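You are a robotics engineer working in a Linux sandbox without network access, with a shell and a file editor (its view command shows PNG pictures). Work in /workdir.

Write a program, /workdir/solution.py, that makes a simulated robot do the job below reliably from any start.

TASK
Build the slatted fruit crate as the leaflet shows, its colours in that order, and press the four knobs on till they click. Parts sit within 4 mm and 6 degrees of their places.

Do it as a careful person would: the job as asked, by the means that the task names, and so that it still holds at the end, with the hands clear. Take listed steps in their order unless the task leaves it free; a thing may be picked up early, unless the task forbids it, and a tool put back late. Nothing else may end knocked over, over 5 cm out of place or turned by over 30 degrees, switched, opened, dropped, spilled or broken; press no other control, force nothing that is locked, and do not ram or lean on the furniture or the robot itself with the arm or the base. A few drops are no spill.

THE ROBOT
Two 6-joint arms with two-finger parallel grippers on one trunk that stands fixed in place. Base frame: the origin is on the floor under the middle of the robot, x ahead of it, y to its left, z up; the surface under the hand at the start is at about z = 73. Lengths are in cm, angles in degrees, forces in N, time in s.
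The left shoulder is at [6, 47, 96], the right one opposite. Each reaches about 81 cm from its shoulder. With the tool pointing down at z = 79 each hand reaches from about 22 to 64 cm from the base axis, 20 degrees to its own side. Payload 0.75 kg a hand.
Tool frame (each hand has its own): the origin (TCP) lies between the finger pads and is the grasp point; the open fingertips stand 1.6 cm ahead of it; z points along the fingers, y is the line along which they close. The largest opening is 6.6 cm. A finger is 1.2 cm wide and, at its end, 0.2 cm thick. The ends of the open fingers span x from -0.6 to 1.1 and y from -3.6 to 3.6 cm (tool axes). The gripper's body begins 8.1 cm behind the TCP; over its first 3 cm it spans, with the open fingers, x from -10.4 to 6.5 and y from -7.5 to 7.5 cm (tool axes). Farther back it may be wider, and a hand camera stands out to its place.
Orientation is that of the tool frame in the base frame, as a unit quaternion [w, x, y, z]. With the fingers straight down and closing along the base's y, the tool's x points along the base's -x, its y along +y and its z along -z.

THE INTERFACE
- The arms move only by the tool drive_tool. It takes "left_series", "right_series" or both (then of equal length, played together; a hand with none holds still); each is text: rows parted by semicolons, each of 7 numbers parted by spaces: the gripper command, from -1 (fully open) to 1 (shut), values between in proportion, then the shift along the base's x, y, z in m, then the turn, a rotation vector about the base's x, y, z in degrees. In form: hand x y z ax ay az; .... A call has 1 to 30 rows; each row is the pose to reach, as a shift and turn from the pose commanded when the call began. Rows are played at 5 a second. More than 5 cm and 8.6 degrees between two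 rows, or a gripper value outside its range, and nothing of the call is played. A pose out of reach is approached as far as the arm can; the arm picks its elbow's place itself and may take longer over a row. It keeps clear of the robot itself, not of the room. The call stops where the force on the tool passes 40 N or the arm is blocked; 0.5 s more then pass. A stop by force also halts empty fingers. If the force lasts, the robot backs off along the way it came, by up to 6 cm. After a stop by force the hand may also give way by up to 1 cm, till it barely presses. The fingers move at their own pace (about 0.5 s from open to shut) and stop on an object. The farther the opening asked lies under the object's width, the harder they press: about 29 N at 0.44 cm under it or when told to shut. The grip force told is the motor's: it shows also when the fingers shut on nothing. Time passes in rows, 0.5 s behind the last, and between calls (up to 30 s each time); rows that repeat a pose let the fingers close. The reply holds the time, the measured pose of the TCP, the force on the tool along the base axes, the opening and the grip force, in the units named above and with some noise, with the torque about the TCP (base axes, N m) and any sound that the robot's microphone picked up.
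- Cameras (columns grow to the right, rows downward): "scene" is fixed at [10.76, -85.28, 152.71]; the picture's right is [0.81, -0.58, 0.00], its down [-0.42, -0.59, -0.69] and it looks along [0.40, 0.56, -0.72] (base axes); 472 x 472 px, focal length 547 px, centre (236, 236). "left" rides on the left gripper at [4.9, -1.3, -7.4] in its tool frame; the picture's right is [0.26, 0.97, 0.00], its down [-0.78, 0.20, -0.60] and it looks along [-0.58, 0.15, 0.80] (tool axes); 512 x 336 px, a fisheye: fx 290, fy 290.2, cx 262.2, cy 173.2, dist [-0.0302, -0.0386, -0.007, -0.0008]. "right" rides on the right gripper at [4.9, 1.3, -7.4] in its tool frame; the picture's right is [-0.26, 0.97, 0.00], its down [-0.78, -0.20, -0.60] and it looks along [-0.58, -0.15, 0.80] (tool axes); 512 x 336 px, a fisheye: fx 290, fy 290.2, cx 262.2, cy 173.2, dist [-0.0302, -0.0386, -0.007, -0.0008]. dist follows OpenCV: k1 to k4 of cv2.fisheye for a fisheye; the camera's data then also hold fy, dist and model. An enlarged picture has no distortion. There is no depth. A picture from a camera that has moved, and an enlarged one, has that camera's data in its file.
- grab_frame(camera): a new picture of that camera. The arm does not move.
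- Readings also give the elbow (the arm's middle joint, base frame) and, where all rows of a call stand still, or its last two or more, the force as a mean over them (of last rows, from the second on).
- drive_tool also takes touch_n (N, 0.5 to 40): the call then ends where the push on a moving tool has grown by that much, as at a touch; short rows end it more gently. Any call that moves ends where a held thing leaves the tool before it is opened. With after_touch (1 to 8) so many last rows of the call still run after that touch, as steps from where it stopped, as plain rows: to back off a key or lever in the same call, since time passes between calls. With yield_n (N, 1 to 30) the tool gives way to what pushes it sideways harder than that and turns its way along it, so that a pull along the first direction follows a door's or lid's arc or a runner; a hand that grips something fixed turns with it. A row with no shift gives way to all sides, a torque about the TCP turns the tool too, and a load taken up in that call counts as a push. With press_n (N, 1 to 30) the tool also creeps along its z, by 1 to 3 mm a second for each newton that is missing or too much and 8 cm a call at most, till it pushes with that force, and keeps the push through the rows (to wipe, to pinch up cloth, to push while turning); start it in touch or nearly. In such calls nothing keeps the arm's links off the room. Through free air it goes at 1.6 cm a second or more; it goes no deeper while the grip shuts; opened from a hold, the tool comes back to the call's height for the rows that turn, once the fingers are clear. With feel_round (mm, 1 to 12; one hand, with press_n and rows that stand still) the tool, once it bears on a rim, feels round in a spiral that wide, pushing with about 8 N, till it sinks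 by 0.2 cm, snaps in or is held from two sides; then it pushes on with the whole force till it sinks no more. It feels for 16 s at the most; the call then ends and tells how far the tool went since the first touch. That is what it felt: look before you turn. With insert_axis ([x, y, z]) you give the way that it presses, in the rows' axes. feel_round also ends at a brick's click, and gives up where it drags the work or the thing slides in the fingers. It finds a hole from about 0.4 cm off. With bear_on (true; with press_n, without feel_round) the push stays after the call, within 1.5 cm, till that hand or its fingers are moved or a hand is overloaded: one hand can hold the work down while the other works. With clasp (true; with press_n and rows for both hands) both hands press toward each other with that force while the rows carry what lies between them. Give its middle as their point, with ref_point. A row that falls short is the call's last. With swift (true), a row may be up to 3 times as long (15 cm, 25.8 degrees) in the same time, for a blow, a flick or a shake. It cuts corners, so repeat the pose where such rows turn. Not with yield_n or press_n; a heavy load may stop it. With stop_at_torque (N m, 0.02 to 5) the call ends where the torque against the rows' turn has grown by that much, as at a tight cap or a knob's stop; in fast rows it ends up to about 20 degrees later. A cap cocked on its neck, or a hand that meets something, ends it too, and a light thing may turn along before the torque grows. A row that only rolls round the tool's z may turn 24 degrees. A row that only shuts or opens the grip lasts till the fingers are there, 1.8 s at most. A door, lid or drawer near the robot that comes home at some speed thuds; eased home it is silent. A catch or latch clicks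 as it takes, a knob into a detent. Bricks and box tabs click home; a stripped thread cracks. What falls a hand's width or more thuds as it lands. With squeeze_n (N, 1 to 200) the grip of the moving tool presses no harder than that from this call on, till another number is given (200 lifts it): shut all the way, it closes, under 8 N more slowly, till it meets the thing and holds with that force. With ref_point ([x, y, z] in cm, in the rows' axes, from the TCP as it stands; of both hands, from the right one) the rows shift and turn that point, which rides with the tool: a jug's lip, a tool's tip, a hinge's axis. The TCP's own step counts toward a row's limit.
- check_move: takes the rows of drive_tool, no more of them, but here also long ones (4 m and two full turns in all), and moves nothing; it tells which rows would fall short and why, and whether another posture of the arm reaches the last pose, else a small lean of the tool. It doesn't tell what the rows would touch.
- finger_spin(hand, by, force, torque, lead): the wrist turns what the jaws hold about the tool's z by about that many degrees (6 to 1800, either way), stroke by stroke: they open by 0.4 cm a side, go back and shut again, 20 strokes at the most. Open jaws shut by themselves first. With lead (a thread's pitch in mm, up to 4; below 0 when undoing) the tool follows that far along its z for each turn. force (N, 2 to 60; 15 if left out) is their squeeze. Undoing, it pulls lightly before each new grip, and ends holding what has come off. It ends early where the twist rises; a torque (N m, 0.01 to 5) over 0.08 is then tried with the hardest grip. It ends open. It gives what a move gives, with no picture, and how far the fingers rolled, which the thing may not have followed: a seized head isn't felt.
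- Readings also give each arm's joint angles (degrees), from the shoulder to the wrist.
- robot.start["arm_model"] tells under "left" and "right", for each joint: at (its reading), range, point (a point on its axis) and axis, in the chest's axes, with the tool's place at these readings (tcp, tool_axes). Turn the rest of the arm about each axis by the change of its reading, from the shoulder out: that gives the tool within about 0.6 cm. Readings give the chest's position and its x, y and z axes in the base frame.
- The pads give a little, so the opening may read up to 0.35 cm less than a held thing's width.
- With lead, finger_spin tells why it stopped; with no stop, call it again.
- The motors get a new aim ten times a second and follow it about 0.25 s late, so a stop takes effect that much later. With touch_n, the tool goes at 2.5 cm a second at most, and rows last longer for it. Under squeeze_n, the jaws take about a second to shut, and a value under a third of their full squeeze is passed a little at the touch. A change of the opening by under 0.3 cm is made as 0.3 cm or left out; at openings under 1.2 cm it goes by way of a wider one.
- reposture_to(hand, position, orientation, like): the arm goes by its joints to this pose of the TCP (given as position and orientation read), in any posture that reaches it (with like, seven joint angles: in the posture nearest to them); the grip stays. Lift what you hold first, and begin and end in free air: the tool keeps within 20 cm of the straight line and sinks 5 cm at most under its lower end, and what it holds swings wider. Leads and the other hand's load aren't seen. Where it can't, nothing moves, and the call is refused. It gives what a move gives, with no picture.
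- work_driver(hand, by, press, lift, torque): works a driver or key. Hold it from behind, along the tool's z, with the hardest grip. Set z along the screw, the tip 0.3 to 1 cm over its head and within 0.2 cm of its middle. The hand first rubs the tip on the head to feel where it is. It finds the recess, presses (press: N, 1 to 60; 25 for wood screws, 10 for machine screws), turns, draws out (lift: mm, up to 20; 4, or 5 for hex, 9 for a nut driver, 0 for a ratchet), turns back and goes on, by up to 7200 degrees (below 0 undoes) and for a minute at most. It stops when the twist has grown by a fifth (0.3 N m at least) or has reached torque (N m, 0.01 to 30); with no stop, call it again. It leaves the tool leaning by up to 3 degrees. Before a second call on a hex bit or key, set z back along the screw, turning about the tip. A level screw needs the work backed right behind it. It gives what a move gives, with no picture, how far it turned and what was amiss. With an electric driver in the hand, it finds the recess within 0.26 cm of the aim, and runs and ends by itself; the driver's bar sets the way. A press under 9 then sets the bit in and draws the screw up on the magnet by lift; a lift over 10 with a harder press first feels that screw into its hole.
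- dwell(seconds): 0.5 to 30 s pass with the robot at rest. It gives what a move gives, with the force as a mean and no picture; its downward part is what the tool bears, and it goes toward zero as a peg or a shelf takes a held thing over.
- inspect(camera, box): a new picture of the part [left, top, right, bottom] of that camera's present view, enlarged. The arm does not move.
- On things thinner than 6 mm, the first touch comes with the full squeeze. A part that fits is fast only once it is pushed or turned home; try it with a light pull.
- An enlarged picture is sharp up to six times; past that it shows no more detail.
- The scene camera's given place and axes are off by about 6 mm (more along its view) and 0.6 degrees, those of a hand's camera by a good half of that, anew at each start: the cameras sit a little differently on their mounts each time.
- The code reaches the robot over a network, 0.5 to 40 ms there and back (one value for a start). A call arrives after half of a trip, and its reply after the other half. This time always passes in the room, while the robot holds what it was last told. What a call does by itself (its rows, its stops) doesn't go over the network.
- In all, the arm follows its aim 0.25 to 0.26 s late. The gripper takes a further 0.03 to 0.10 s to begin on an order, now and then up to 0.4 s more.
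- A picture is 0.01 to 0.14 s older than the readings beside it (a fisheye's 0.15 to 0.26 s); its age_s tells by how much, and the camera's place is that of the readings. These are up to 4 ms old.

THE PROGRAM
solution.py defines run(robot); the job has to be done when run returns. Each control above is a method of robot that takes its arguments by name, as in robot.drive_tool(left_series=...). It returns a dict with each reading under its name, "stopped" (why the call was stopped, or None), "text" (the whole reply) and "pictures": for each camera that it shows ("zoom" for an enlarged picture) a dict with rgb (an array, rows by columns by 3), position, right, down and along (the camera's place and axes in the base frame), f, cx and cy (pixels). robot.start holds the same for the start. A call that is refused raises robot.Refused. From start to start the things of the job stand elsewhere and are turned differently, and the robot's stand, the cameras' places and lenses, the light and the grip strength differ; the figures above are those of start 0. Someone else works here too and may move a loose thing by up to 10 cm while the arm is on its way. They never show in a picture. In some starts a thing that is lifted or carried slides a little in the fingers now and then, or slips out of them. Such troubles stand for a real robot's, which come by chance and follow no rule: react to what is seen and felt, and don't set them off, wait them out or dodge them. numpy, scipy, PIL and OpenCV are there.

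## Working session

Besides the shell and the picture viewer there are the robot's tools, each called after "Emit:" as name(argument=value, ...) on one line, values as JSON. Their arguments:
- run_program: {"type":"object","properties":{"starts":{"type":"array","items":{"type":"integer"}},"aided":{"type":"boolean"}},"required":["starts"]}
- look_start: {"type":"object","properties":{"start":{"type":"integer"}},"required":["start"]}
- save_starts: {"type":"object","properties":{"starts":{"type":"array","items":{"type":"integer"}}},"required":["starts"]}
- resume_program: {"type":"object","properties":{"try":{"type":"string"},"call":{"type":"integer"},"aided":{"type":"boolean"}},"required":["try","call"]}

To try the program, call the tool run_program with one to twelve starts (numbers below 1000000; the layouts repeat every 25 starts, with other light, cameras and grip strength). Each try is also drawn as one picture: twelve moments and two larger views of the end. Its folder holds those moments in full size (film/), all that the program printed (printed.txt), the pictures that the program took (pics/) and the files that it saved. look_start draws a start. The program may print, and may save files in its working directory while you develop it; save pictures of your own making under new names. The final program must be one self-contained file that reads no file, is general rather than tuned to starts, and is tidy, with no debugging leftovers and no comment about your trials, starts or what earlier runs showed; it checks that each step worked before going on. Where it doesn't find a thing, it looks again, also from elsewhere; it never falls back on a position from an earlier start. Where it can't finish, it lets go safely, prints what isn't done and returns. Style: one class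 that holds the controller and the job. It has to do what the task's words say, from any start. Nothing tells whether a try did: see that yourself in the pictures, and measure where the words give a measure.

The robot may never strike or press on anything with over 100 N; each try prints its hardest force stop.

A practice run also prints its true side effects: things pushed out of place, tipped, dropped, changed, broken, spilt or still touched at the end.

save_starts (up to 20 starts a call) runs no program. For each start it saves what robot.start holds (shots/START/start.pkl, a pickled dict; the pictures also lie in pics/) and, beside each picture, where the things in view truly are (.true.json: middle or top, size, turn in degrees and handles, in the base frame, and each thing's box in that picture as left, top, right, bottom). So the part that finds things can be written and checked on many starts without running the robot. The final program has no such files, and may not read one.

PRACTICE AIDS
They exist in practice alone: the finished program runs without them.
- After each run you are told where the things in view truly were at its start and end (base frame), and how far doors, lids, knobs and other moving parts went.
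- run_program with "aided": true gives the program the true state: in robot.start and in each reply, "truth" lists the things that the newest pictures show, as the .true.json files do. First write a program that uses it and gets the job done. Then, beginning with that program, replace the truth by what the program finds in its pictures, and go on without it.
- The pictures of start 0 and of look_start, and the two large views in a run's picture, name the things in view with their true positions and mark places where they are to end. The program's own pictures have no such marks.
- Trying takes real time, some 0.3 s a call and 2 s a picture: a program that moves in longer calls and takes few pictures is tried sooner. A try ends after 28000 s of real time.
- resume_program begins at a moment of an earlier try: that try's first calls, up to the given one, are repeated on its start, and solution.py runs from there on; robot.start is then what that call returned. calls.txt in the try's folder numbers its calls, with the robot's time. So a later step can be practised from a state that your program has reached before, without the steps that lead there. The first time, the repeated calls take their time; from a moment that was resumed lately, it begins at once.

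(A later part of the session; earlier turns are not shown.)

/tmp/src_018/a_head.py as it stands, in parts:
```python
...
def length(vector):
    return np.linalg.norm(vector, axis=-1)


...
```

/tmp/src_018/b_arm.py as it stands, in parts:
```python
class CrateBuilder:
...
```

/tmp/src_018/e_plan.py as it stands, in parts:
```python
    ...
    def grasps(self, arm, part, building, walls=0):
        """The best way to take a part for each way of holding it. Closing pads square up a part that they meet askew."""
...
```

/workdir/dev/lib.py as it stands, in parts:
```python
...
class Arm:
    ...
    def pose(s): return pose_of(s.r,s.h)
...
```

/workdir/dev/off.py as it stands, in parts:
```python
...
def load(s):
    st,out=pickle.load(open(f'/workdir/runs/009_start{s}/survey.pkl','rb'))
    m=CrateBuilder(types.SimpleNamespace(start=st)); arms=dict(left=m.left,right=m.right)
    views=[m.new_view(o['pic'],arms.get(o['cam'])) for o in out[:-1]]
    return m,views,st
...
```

View /workdir/runs/018_start12/film.png

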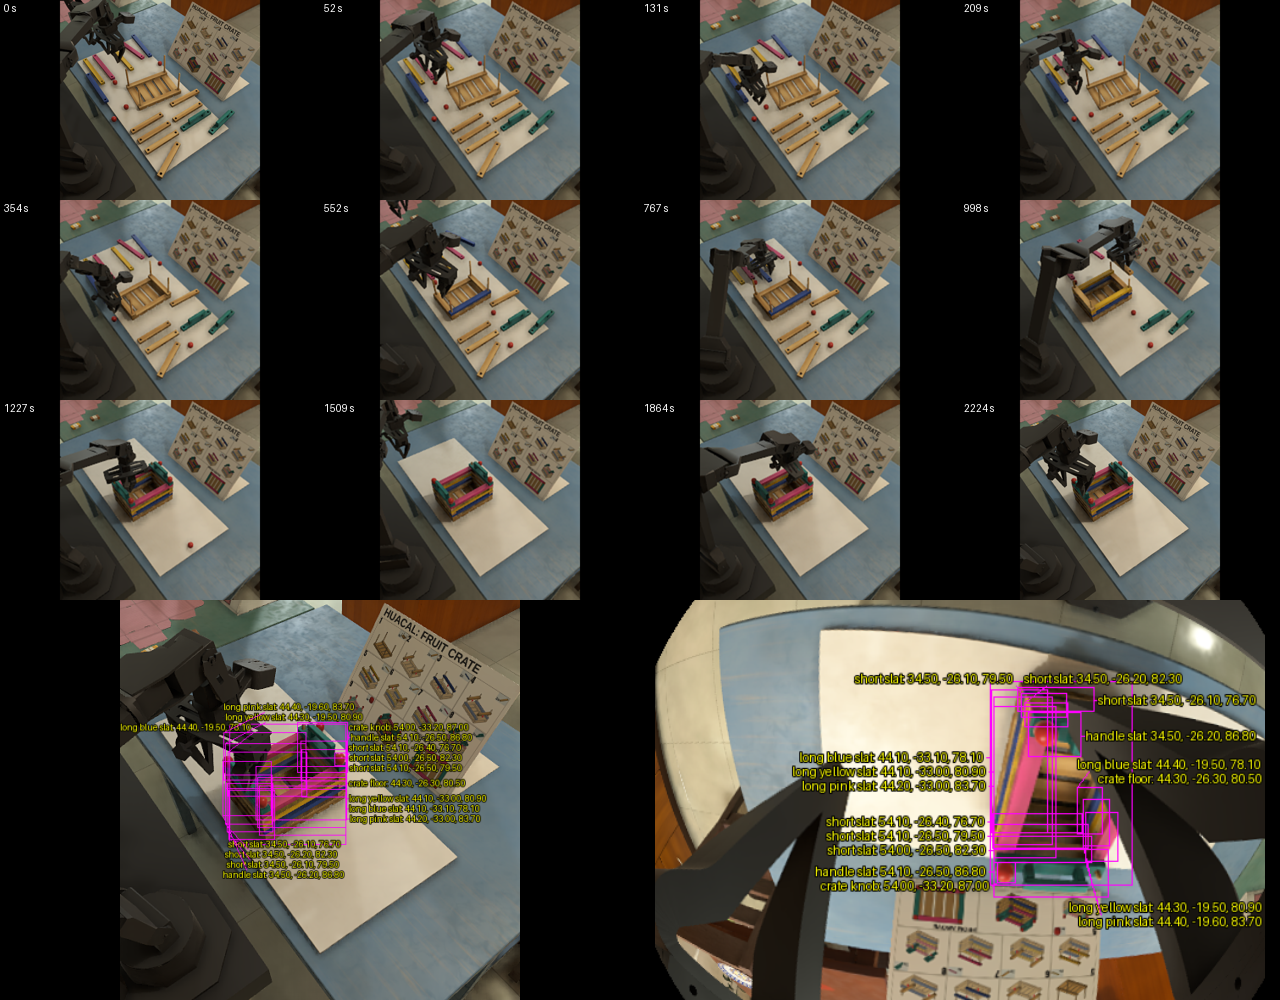

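View /workdir/runs/018_start15/film.png

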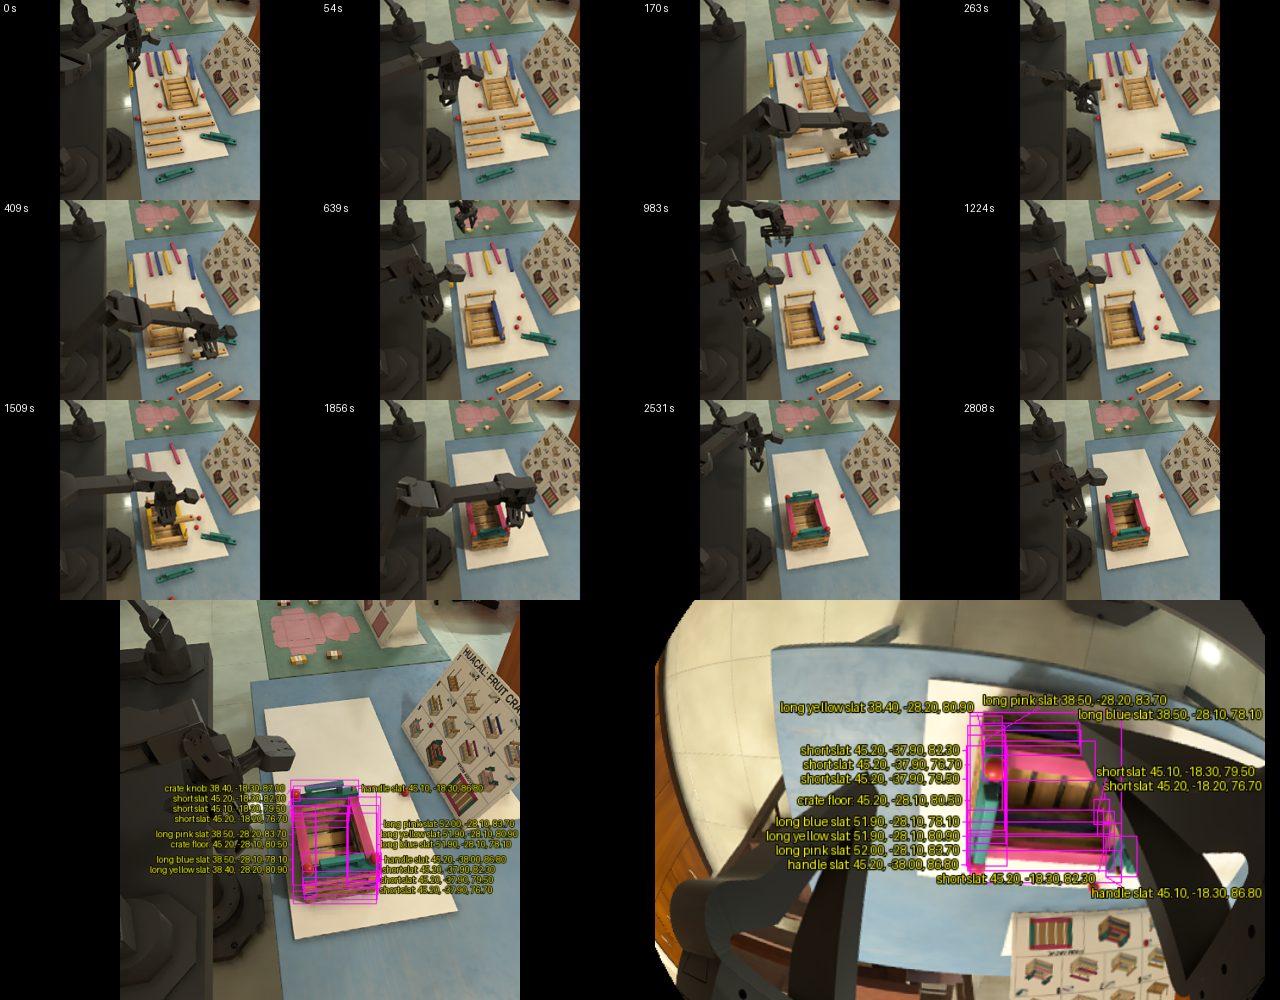

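```bash
cd /workdir; grep -v "^  " runs/018_start15/log.txt | awk '/^\[4[01]/{f=1} /^\[10[0-9][0-9]/{f=0} f' | cut -c1-150; echo; grep -v "^  " runs/018_start21/log.txt | grep -v "recover$" | cut -c1-150 | head -70
```

```text
[406 t449] put [47.55 -6.53 76.42] [ 0.21 -0.01 -0.98]
[415 t458] pick left long blue [49.53 19.23 74.6 ] roll 0 z [ 0.  0. -1.] off 0.4 cost -0.2
[419] SETBACK the blue long part is not where it should be confirm<pick<move<complete<work<build<main<run<<module><_run_code<_run
[419 t467] recover
[470 t528] survey 18 mat [52.   -7.33] crate [ 44.12 -25.94] minq 0.79 built 2
[470 t528] pick left long blue [49.01 10.35 74.61] roll 0 z [ 0.  0. -1.] off 0.4 cost -0.2
[484 t556] put [38.57  9.07 75.73] [-0.    0.01 -1.  ]
[493 t563] pick right long blue [38.55  8.49 74.57] roll 1 z [-0.    0.17 -0.98] off -6.7 cost 1.0
[507 t580] thread [ 0.   -6.8   4.15]
[532 t602] settle long blue 
[532 t602] drag left [69.24 12.23 74.45] [69.58 22.21 76.84 70.8  29.11 76.84]
[592 t676] survey 18 mat [52.   -7.33] crate [ 44.36 -26.43] minq 0.80 built 3
[592 t676] pick left long blue [69.67 19.03 74.65] roll 0 z [ 0.39 -0.49 -0.78] off 8.7 cost 10.8
[603] SETBACK the fingers missed the blue long part pick<move<complete<work<build<main<run<<module><_run_code<_run_module_
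[603 t703] recover
[654 t764] survey 18 mat [52.   -7.33] crate [ 44.17 -26.62] minq 0.71 built 3
[654 t764] drag left [71.15 18.58 73.72] [70.7  28.38 75.92 71.91 35.27 75.92]
[714 t852] survey 18 mat [52.   -7.33] crate [ 44.17 -26.62] minq 0.80 built 3
[714 t852] drag left [72.04 24.95 73.71] [71.33 34.75 75.92 70.12 27.86 75.92]
[774 t939] survey 18 mat [52.   -7.33] crate [ 44.14 -26.62] minq 0.63 built 3
[774 t939] drag left [70.74 18.91 73.75] [70.01 28.71 75.96 71.22 35.6  75.96]
[834 t1029] survey 18 mat [52.   -7.33] crate [ 44.15 -26.63] minq 0.75 built 3
[834 t1029] drag left [71.38 25.33 73.72] [70.51 35.37 75.92 71.73 28.48 75.92]
[894 t1118] survey 18 mat [52.   -7.33] crate [ 44.15 -26.64] minq 0.79 built 3
[894 t1118] drag left [72.05 18.86 73.71] [71.14 28.89 75.9  69.93 35.79 75.9 ]
[954 t1207] survey 18 mat [52.   -7.33] crate [ 44.15 -26.63] minq 0.80 built 3
[954 t1207] pick left long blue [71.57 25.85 73.71] roll -0 z [ 0.38 -0.45 -0.81] off 8.8 cost 9.6
[968 t1236] put [36.93 16.32 77.14] [-0.02 -0.58 -0.81]
[977 t1247] pick right long blue [37.04  7.08 74.54] roll 1 z [-0.    0.17 -0.98] off -6.7 cost 1.0
[991 t1264] thread [0.   6.8  4.15]

[88 t100] survey 18 mat [ 42.   -13.67] crate [ 46.72 -13.75] minq 0.76 built 0
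[88 t100] pick right short wood [ 50.45 -30.77  74.61] roll 0 z [ 0.21 -0.01 -0.98] off -0.2 cost 3.7
[101 t139] put [ 57.7  -57.66  74.98] [-0.16 -0.15 -0.98]
[110 t149] pick right short wood [ 32.43 -29.93  74.6 ] roll -0 z [ 0.  0. -1.] off -2.6 cost 3.3
[124 t169] put [ 30.9  -20.37  75.84] [-0.  0. -1.]
[134 t184] pick right knob red [35.61 -9.31 75.03] roll 0 z [ 0.  0. -1.] off 0.4 cost 3.0
[149 t197] put [ 44.86 -46.04  76.04] [ 0. -0. -1.]
[159 t207] pull [ 46.72 -13.75] [ 43.5 -21.5] 87 87 [1.95 6.8  2.67] [ 0.34  0.   -0.94]
[181 t228] pick right short wood [ 31.07 -22.89  74.65] roll -0 z [ 0.  0. -1.] off -3.5 cost 1.0
[194 t243] thread [-9.8   0.    2.75]
[224 t268] settle short wood 
[224 t268] pick right short wood [ 50.19 -36.37  74.6 ] roll -0 z [ 0.17 -0.01 -0.98] off 3.7 cost 1.5
[237 t278] thread [9.8  0.   2.75]
[263 t298] settle short wood 
[263 t298] pick right long blue [42.67 15.34 74.62] roll -1 z [ 0.02  0.41 -0.91] off -9.0 cost 6.8
[276 t312] put [ 49.08 -65.07  74.91] [-0.42 -0.   -0.91]
[284 t324] pick right long blue [ 39.7  -65.24  73.71] roll -0 z [ 0.  0. -1.] off 6.5 cost 0.8
[287] SETBACK the blue long part is not where it should be confirm<pick<complete<work<build<main<run<<module><_run_code<_run_modu
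[339] SETBACK the crate is not in view map_crate<survey<work<build<main<run<<module><_run_code<_run_module_as
[425] SETBACK the crate is not in view map_crate<survey<work<build<main<run<<module><_run_code<_run_module_as
[528 t660] study [ 46.56 -60.35  74.6 ] [0. 0. 1.] 0.65
[528 t660] survey 17 mat [ 42.   -13.67] crate [ 39.38 -54.64] minq 0.50 built 2
[528 t660] pick right short wood [ 23.99 -65.94  73.73] roll -0 z [ 0.  0. -1.] off 3.5 cost 4.8
[542 t678] put [ 46.4  -35.28  75.72] [-0.01  0.01 -1.  ]
[551 t689] pick left long blue [57.45 12.04 74.59] roll 0 z [-0.02 -0.41 -0.91] off 8.0 cost -0.6
[565 t708] put [42.07 -4.14 76.06] [ 0.21 -0.34 -0.91]
[574 t717] pick right long blue [ 46.   -11.18  74.63] roll -0 z [ 0.  0. -1.] off 6.5 cost 0.8
[588 t733] thread [ 0.   -6.8   4.15]
[639] SETBACK the blue long part does not go onto the posts thread<complete<work<build<main<run<<module><_run_code<_run_module_as_
[641 t776] put [42.86 -5.58 76.03] [-0. -0. -1.]
[750 t930] study [ 46.63 -60.32  74.6 ] [0. 0. 1.] 0.67
[750 t930] survey 18 mat [ 42.   -13.67] crate [ 39.47 -54.6 ] minq 0.32 built 2
[750 t930] pick right long blue [ 42.23 -65.1   74.75] roll 19 z [-0.17  0.22 -0.96] off 3.9 cost 8.8
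[753] SETBACK the blue long part is not where it should be confirm<pick<move<make_room<work<build<main<run<<module><_run_code<_ru
[856 t1089] study [ 46.64 -60.32  74.6 ] [0. 0. 1.] 0.66
[856 t1089] survey 18 mat [ 42.   -13.67] crate [ 39.48 -54.61] minq 0.32 built 2
[856 t1089] pick right long blue [ 42.54 -65.34  74.46] roll -24 z [ 0.  0. -1.] off 4.8 cost 6.4
[869] SETBACK the blue long part cannot be laid down as it is held move<make_room<work<build<main<run<<module><_run_code<_run_module_as_m
[871 t1108] put [ 47.1  -64.13  75.63] [-0. -0. -1.]
[980 t1266] study [ 46.77 -60.19  74.59] [0. 0. 1.] 0.68
[980 t1266] survey 18 mat [ 42.   -13.67] crate [ 39.48 -54.61] minq 0.31 built 2
[980 t1266] pick right long blue [ 42.74 -65.29  74.47] roll 23 z [-0.22  0.12 -0.97] off 5.0 cost 5.0
[983] SETBACK the blue long part is not where it should be confirm<pick<move<make_room<work<build<main<run<<module><_run_code<_ru
[1069 t1376] study [59.49 -9.32 75.04] [0. 0. 1.] 0.78
[1086 t1426] study [ 46.78 -60.19  74.61] [0. 0. 1.] 0.69
[1086 t1426] survey 18 mat [ 42.   -13.67] crate [ 39.47 -54.6 ] minq 0.34 built 2
[1086 t1426] pick right long blue [ 42.73 -65.28  74.5 ] roll 21 z [-0.02  0.27 -0.96] off 4.7 cost 4.5
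[1089] SETBACK the blue long part is not where it should be confirm<pick<move<make_room<work<build<main<run<<module><_run_code<_ru
[1192 t1587] study [ 46.77 -60.19  74.59] [0. 0. 1.] 0.69
[1192 t1587] survey 17 mat [ 42.   -13.67] crate [ 39.46 -54.59] minq 0.32 built 2
[1192 t1587] pick right long blue [ 46.01 -11.08  74.62] roll 0 z [ 0.  0. -1.] off -6.5 cost 0.8
[1206 t1609] thread [0.   6.8  4.15]
[1234 t1636] settle long blue 
[1234 t1636] pick right long blue [ 42.63 -65.25  74.52] roll 20 z [-0.02  0.27 -0.96] off 4.7 cost -0.4
[1237] SETBACK the blue long part is not where it should be confirm<pick<move<complete<work<build<main<run<<module><_run_code<_run
[1306 t1754] study [ 46.77 -60.19  74.58] [0. 0. 1.] 0.68
[1306 t1754] survey 18 mat [ 42.   -13.67] crate [ 39.32 -54.3 ] minq 0.44 built 3
[1306 t1754] pick right long blue [ 42.78 -62.91  73.98] roll 8 z [ 0.18  0.21 -0.96] off -8.3 cost 10.9
[1320 t1773] put [ 57.49 -39.13  75.91] [ 0.17 -0.16 -0.97]
[1329 t1783] pick right long blue [ 51.96 -33.58  74.61] roll 0 z [ 0.  0. -1.] off 6.5 cost 0.8
[1342 t1795] thread [ 0.   -6.8   4.15]
[1392] SETBACK the blue long part does not go onto the posts thread<complete<work<build<main<run<<module><_run_code<_run_module_as_
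[1394 t1838] put [ 47.31 -29.    76.1 ] [-0. -0. -1.]
[1503 t1996] study [ 47.17 -59.72  74.43] [0. 0. 1.] 0.75
[1503 t1996] survey 18 mat [ 42.   -13.67] crate [ 39.37 -54.32] minq 0.48 built 3
[1503 t1996] pick right long blue [ 52.4  -33.45  74.59] roll -0 z [ 0.  0. -1.] off -6.5 cost 0.8
[1517 t2020] thread [ 0.   -6.8   4.15]
[1564] SETBACK the blue long part does not go onto the posts thread<complete<work<build<main<run<<module><_run_code<_run_module_as_
[1566 t2064] put [ 56.99 -37.96  76.12] [-0.  0. -1.]
[1676 t2226] study [ 47.24 -59.64  74.29] [0.64 0.77 0.03] 0.83
```

View /workdir/runs/018_start21/film.png

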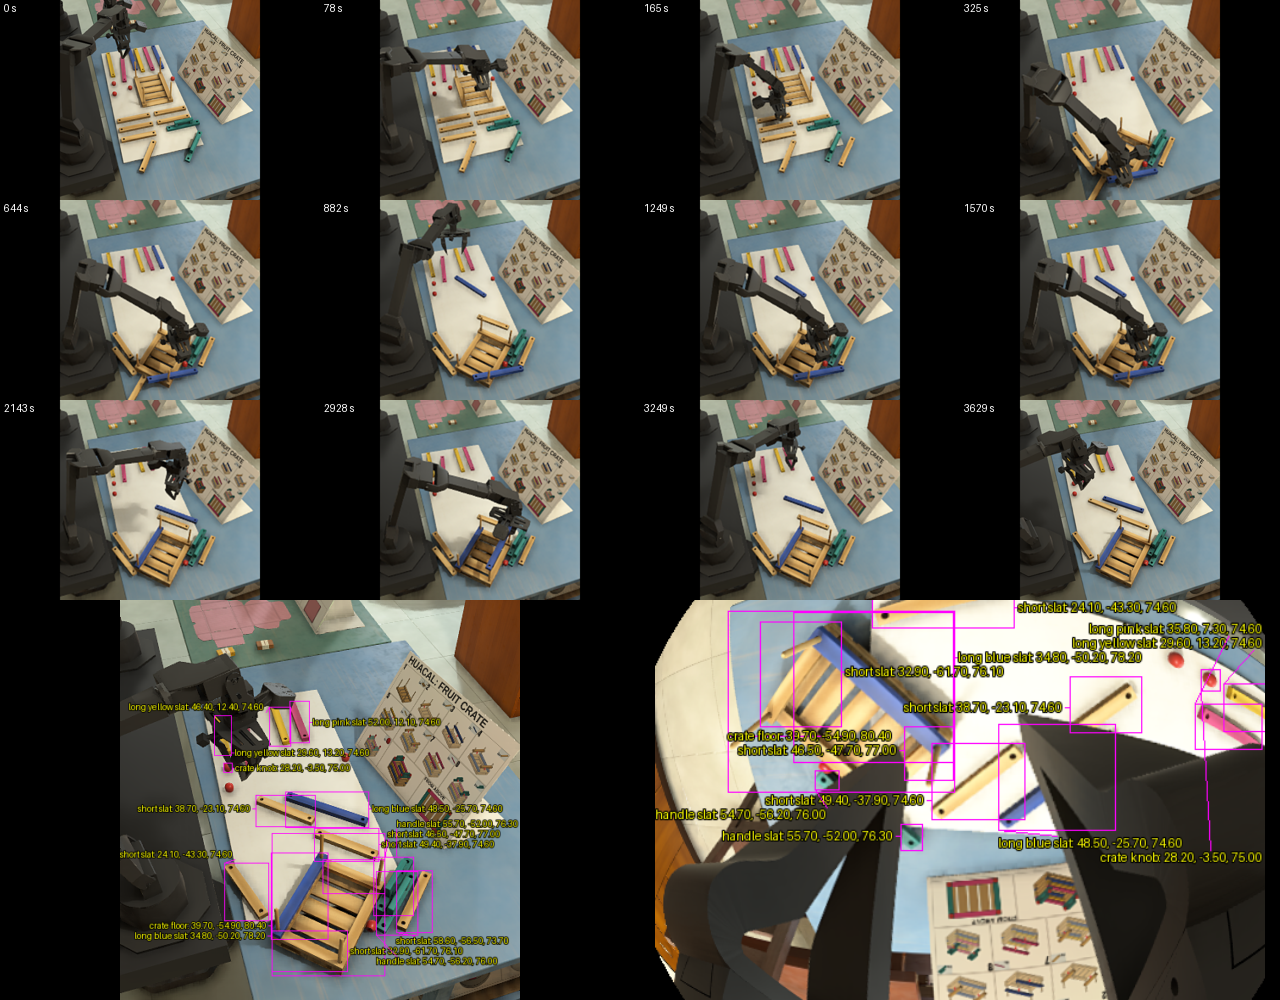

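```bash
cd /workdir; awk '/^\[263 t298\] pick/{f=1} /^\[287\]/{exit} f' runs/018_start21/log.txt | cut -c1-140; sed -n '274,278p' runs/018_start21/calls.txt | cut -c1-900
```

```text
[263 t298] pick right long blue [42.67 15.34 74.62] roll -1 z [ 0.02  0.41 -0.91] off -9.0 cost 6.8
     lead z 81.76 err [-0.09 -0.11 -0.21] [-2.8  -0.18 -1.01] F [3.5 4.6 3.8]
   fit#27 long loose q 0.94 n 57 d [-0.13  0.07 -0.12  0.8  -0.06  0.19]
     lead z 79.32 err [ 0.14 -0.1   0.23] [-0.43 -0.23 -0.22] F [3.5 6.  2.2]
     lead z 77.92 err [-0.1  -0.06 -0.05] [0.02 0.68 0.2 ] F [-2.9 -1.3  3.5]
     lead z 77.02 err [0.03 0.11 0.25] [ 0.28 -0.35  0.16] F [4.  4.2 4.1]
     lead z 76.52 err [-0.1  -0.03 -0.06] [-0.14 -0.08  0.1 ] F [-3.8 -4.7  3.6]
     lead z 76.22 err [ 0.14 -0.22 -0.36] [-0.19  0.18 -0.02] F [-15.  -18.4   3.2]
     lead z 76.12 err [-0.14 -0.13 -0.52] [-0.2   0.34 -0.01] F [ 9.7 13.  -6. ]
   sink -> -0.52
   grip 0 2.08 31.0
     lead z 79.61 err [-0.06 -0.02 -0.87] [-1.07  0.85  0.06] F [-1.1 -2.6 -7.1]
   fit#28 long held q 0.77 n 41 d [ 0.04 -0.09 -0.08 -0.26  0.51 -0.06]
[276 t312] put [ 49.08 -65.07  74.91] [-0.42 -0.   -0.91]
   !reply {'right hand out of reach, approached as far as the arm can': 'row 11 (row 11: the arm is stretched; short by 3.1 cm and 4.0 degre
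     lead z 78.41 err [ 4.84 51.45 21.44] [ -1.89 -15.64 -65.94] F [-8.2 -4.5 -1.9]
     lead z 76.71 err [-0.57 -0.19  2.05] [ 2.19 -0.21 -0.89] F [ 7.6 -2.   2.2]
     lead z 75.81 err [-0.76  0.22 -0.48] [0.54 1.58 0.69] F [-18.1   6.   15.5]
   sink -> 0.42
   grip 3.5 3.5 0.4
     lead z 80.17 err [-0.39  0.13 -1.17] [0.39 1.01 0.3 ] F [ 9.4 -1.8 -6. ]
   fit#29 long loose q 0.63 n 60 d [ 0.3   0.24  0.01 -0.31 -0.01  5.04]
   fit#30 long loose q 0.29 n 66 d [-0.36  0.12  0.02 -0.85  0.06  4.97]
   fit#31 long loose q 0.62 n 60 d [-0.5   0.25  0.01 -0.31  0.01  5.05]
   fit#32 long loose q 0.29 n 66 d [ 0.63  0.12  0.02 -0.86  0.04  4.95]
   fit#33 long loose q 0.31 n 52 d [-0.03  0.36  0.03 -0.96  0.12  5.12]
[284 t324] pick right long blue [ 39.7  -65.24  73.71] roll -0 z [ 0.  0. -1.] off 6.5 cost 0.8
     lead z 80.35 err [ 0.15 -0.01  0.81] [ 0.62 -0.38 -0.64] F [ 8.7 -5.1 -3.5]
   fit#34 long loose q 0.47 n 114 d [ 0.28 -0.14  0.5  -0.13  0.28 -0.58]
   fit#35 long loose q 0.41 n 120 d [ 0.23 -0.04  0.06 -0.12  0.06 -0.64]
   fit#36 long loose q 0.38 n 114 d [-0.52 -0.07  0.12 -0.04  0.06 -0.64]
   fit#37 long loose q 0.33 n 119 d [ 0.35  0.   -0.15 -0.04 -0.07 -0.67]
   fit#38 long loose q 0.24 n 94 d [ 0.02 -0.06 -0.   -0.01  0.   -0.62]
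274 311.5 s drive_tool
275 312.5 s dwell
276 312.5 s grab_frame
277 315.4 s drive_tool
278 318.7 s drive_tool
```

```bash
cd /workdir; grep -h "!reply" runs/01[458]_*/log.txt | grep -v "heard\|left the tool" | cut -c1-330 | sed 's/[0-9.]\+/N/g' | sort | uniq -c | sort -rn | head; grep -A1 -H "out of reach" runs/01[458]_*/log.txt | sed 's/runs.//; s/.log.txt//; s/right hand out of reach, approached as far as the arm can//' | cut -c1-260 | head -50
```

```text
      2    !reply {'right hand out of reach, approached as far as the arm can': 'row N (row N: the arm is stretched; short by N cm and N degrees)'}
018_start18:   !reply {'': 'row 7 (row 7: the arm is stretched; short by 0.9 cm and 0.0 degrees)'}
018_start18-     lead z 78.60 err [ 1.88 66.67 19.19] [-0.51  1.2  57.44] F [15.4  9.3  0.3]
--
018_start21:   !reply {'': 'row 11 (row 11: the arm is stretched; short by 3.1 cm and 4.0 degrees)'}
018_start21-     lead z 78.41 err [ 4.84 51.45 21.44] [ -1.89 -15.64 -65.94] F [-8.2 -4.5 -1.9]
```

```bash
cd /workdir; cat > dev/st.py <<'EOF'
exec(open('/workdir/dev/top.py').read().split("if __name__")[0])
import re,os
def st(p):
    m=CrateBuilder.__new__(CrateBuilder); m.__dict__=pickle.load(open('/workdir/runs/'+p,'rb')); return m
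def first(run):
    n=sorted(int(re.findall(r'\d+',f)[-1]) for f in glob.glob(f'/workdir/runs/{run}/state*.pkl'))
    return next(m for m in (st(f'{run}/state{k}.pkl') for k in n) if m.crate)
def latest(s): return sorted(os.path.basename(p) for p in glob.glob(f'/workdir/runs/0*_start{s}') if os.path.exists(p+'/state0.pkl'))[-1]
EOF
cat > /tmp/t4.py <<'EOF'
exec(open('/workdir/dev/st.py').read())
for s in range(22):
    m=first(latest(s)); out=[]
    for p in m.parts:
        d=min(length(p.pose[:2,3]-a.shoulder[:2]) for a in (m.left,m.right))
        if d>64:
            c=[m.grasps(a,p,False).cost.min(initial=99) for a in (m.right,m.left)]
            out.append('%s %s d%.0f c%.1f/%.1f'%(p.kind,p.pose[:2,3].round(),d,*c))
    print(s,'; '.join(out),flush=True)
EOF
OMP_NUM_THREADS=1 timeout 500 python /tmp/t4.py
```

```text
0 long [62.  9.] d68 c99.0/2.9
1 long [ 64. -17.] d66 c6.5/99.0
2 short [ 63. -14.] d66 c4.7/99.0
3 short [ 65. -11.] d69 c99.0/99.0
4 short [ 70. -14.] d72 c99.0/99.0; long [69. 23.] d67 c99.0/1.4
5 long [66. 16.] d67 c99.0/4.4
6 
7 short [ 70. -36.] d65 c6.8/99.0; long [66.  6.] d72 c99.0/7.3; long [60.  6.] d68 c99.0/2.4
8 short [ 65. -22.] d64 c1.7/99.0; long [68. 19.] d68 c99.0/4.9
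9 short [ 63. -16.] d65 c99.0/99.0
10 long [61.  5.] d69 c99.0/5.5
11 long [64.  5.] d72 c99.0/4.3
12 long [66.  7.] d72 c99.0/12.8; long [60.  8.] d66 c99.0/1.3; knob [ 65. -12.] d69 c1.6/99.0
13 knob [53.  1.] d66 c1.2/0.6
14 short [ 68. -15.] d70 c99.0/99.0; long [67. 27.] d64 c99.0/1.2
15 long [69. 12.] d72 c99.0/99.0; knob [ 69. -12.] d72 c99.0/99.0
16 long [59.  9.] d65 c99.0/2.4
17 long [64. 18.] d65 c99.0/0.7
18 long [57.  3.] d68 c1.6/4.3
19 
20 long [69. 17.] d70 c99.0/3.4; long [61.  9.] d67 c99.0/2.7; knob [ 68. -17.] d69 c3.6/99.0
21 knob [59. -9.] d65 c0.6/99.0
```

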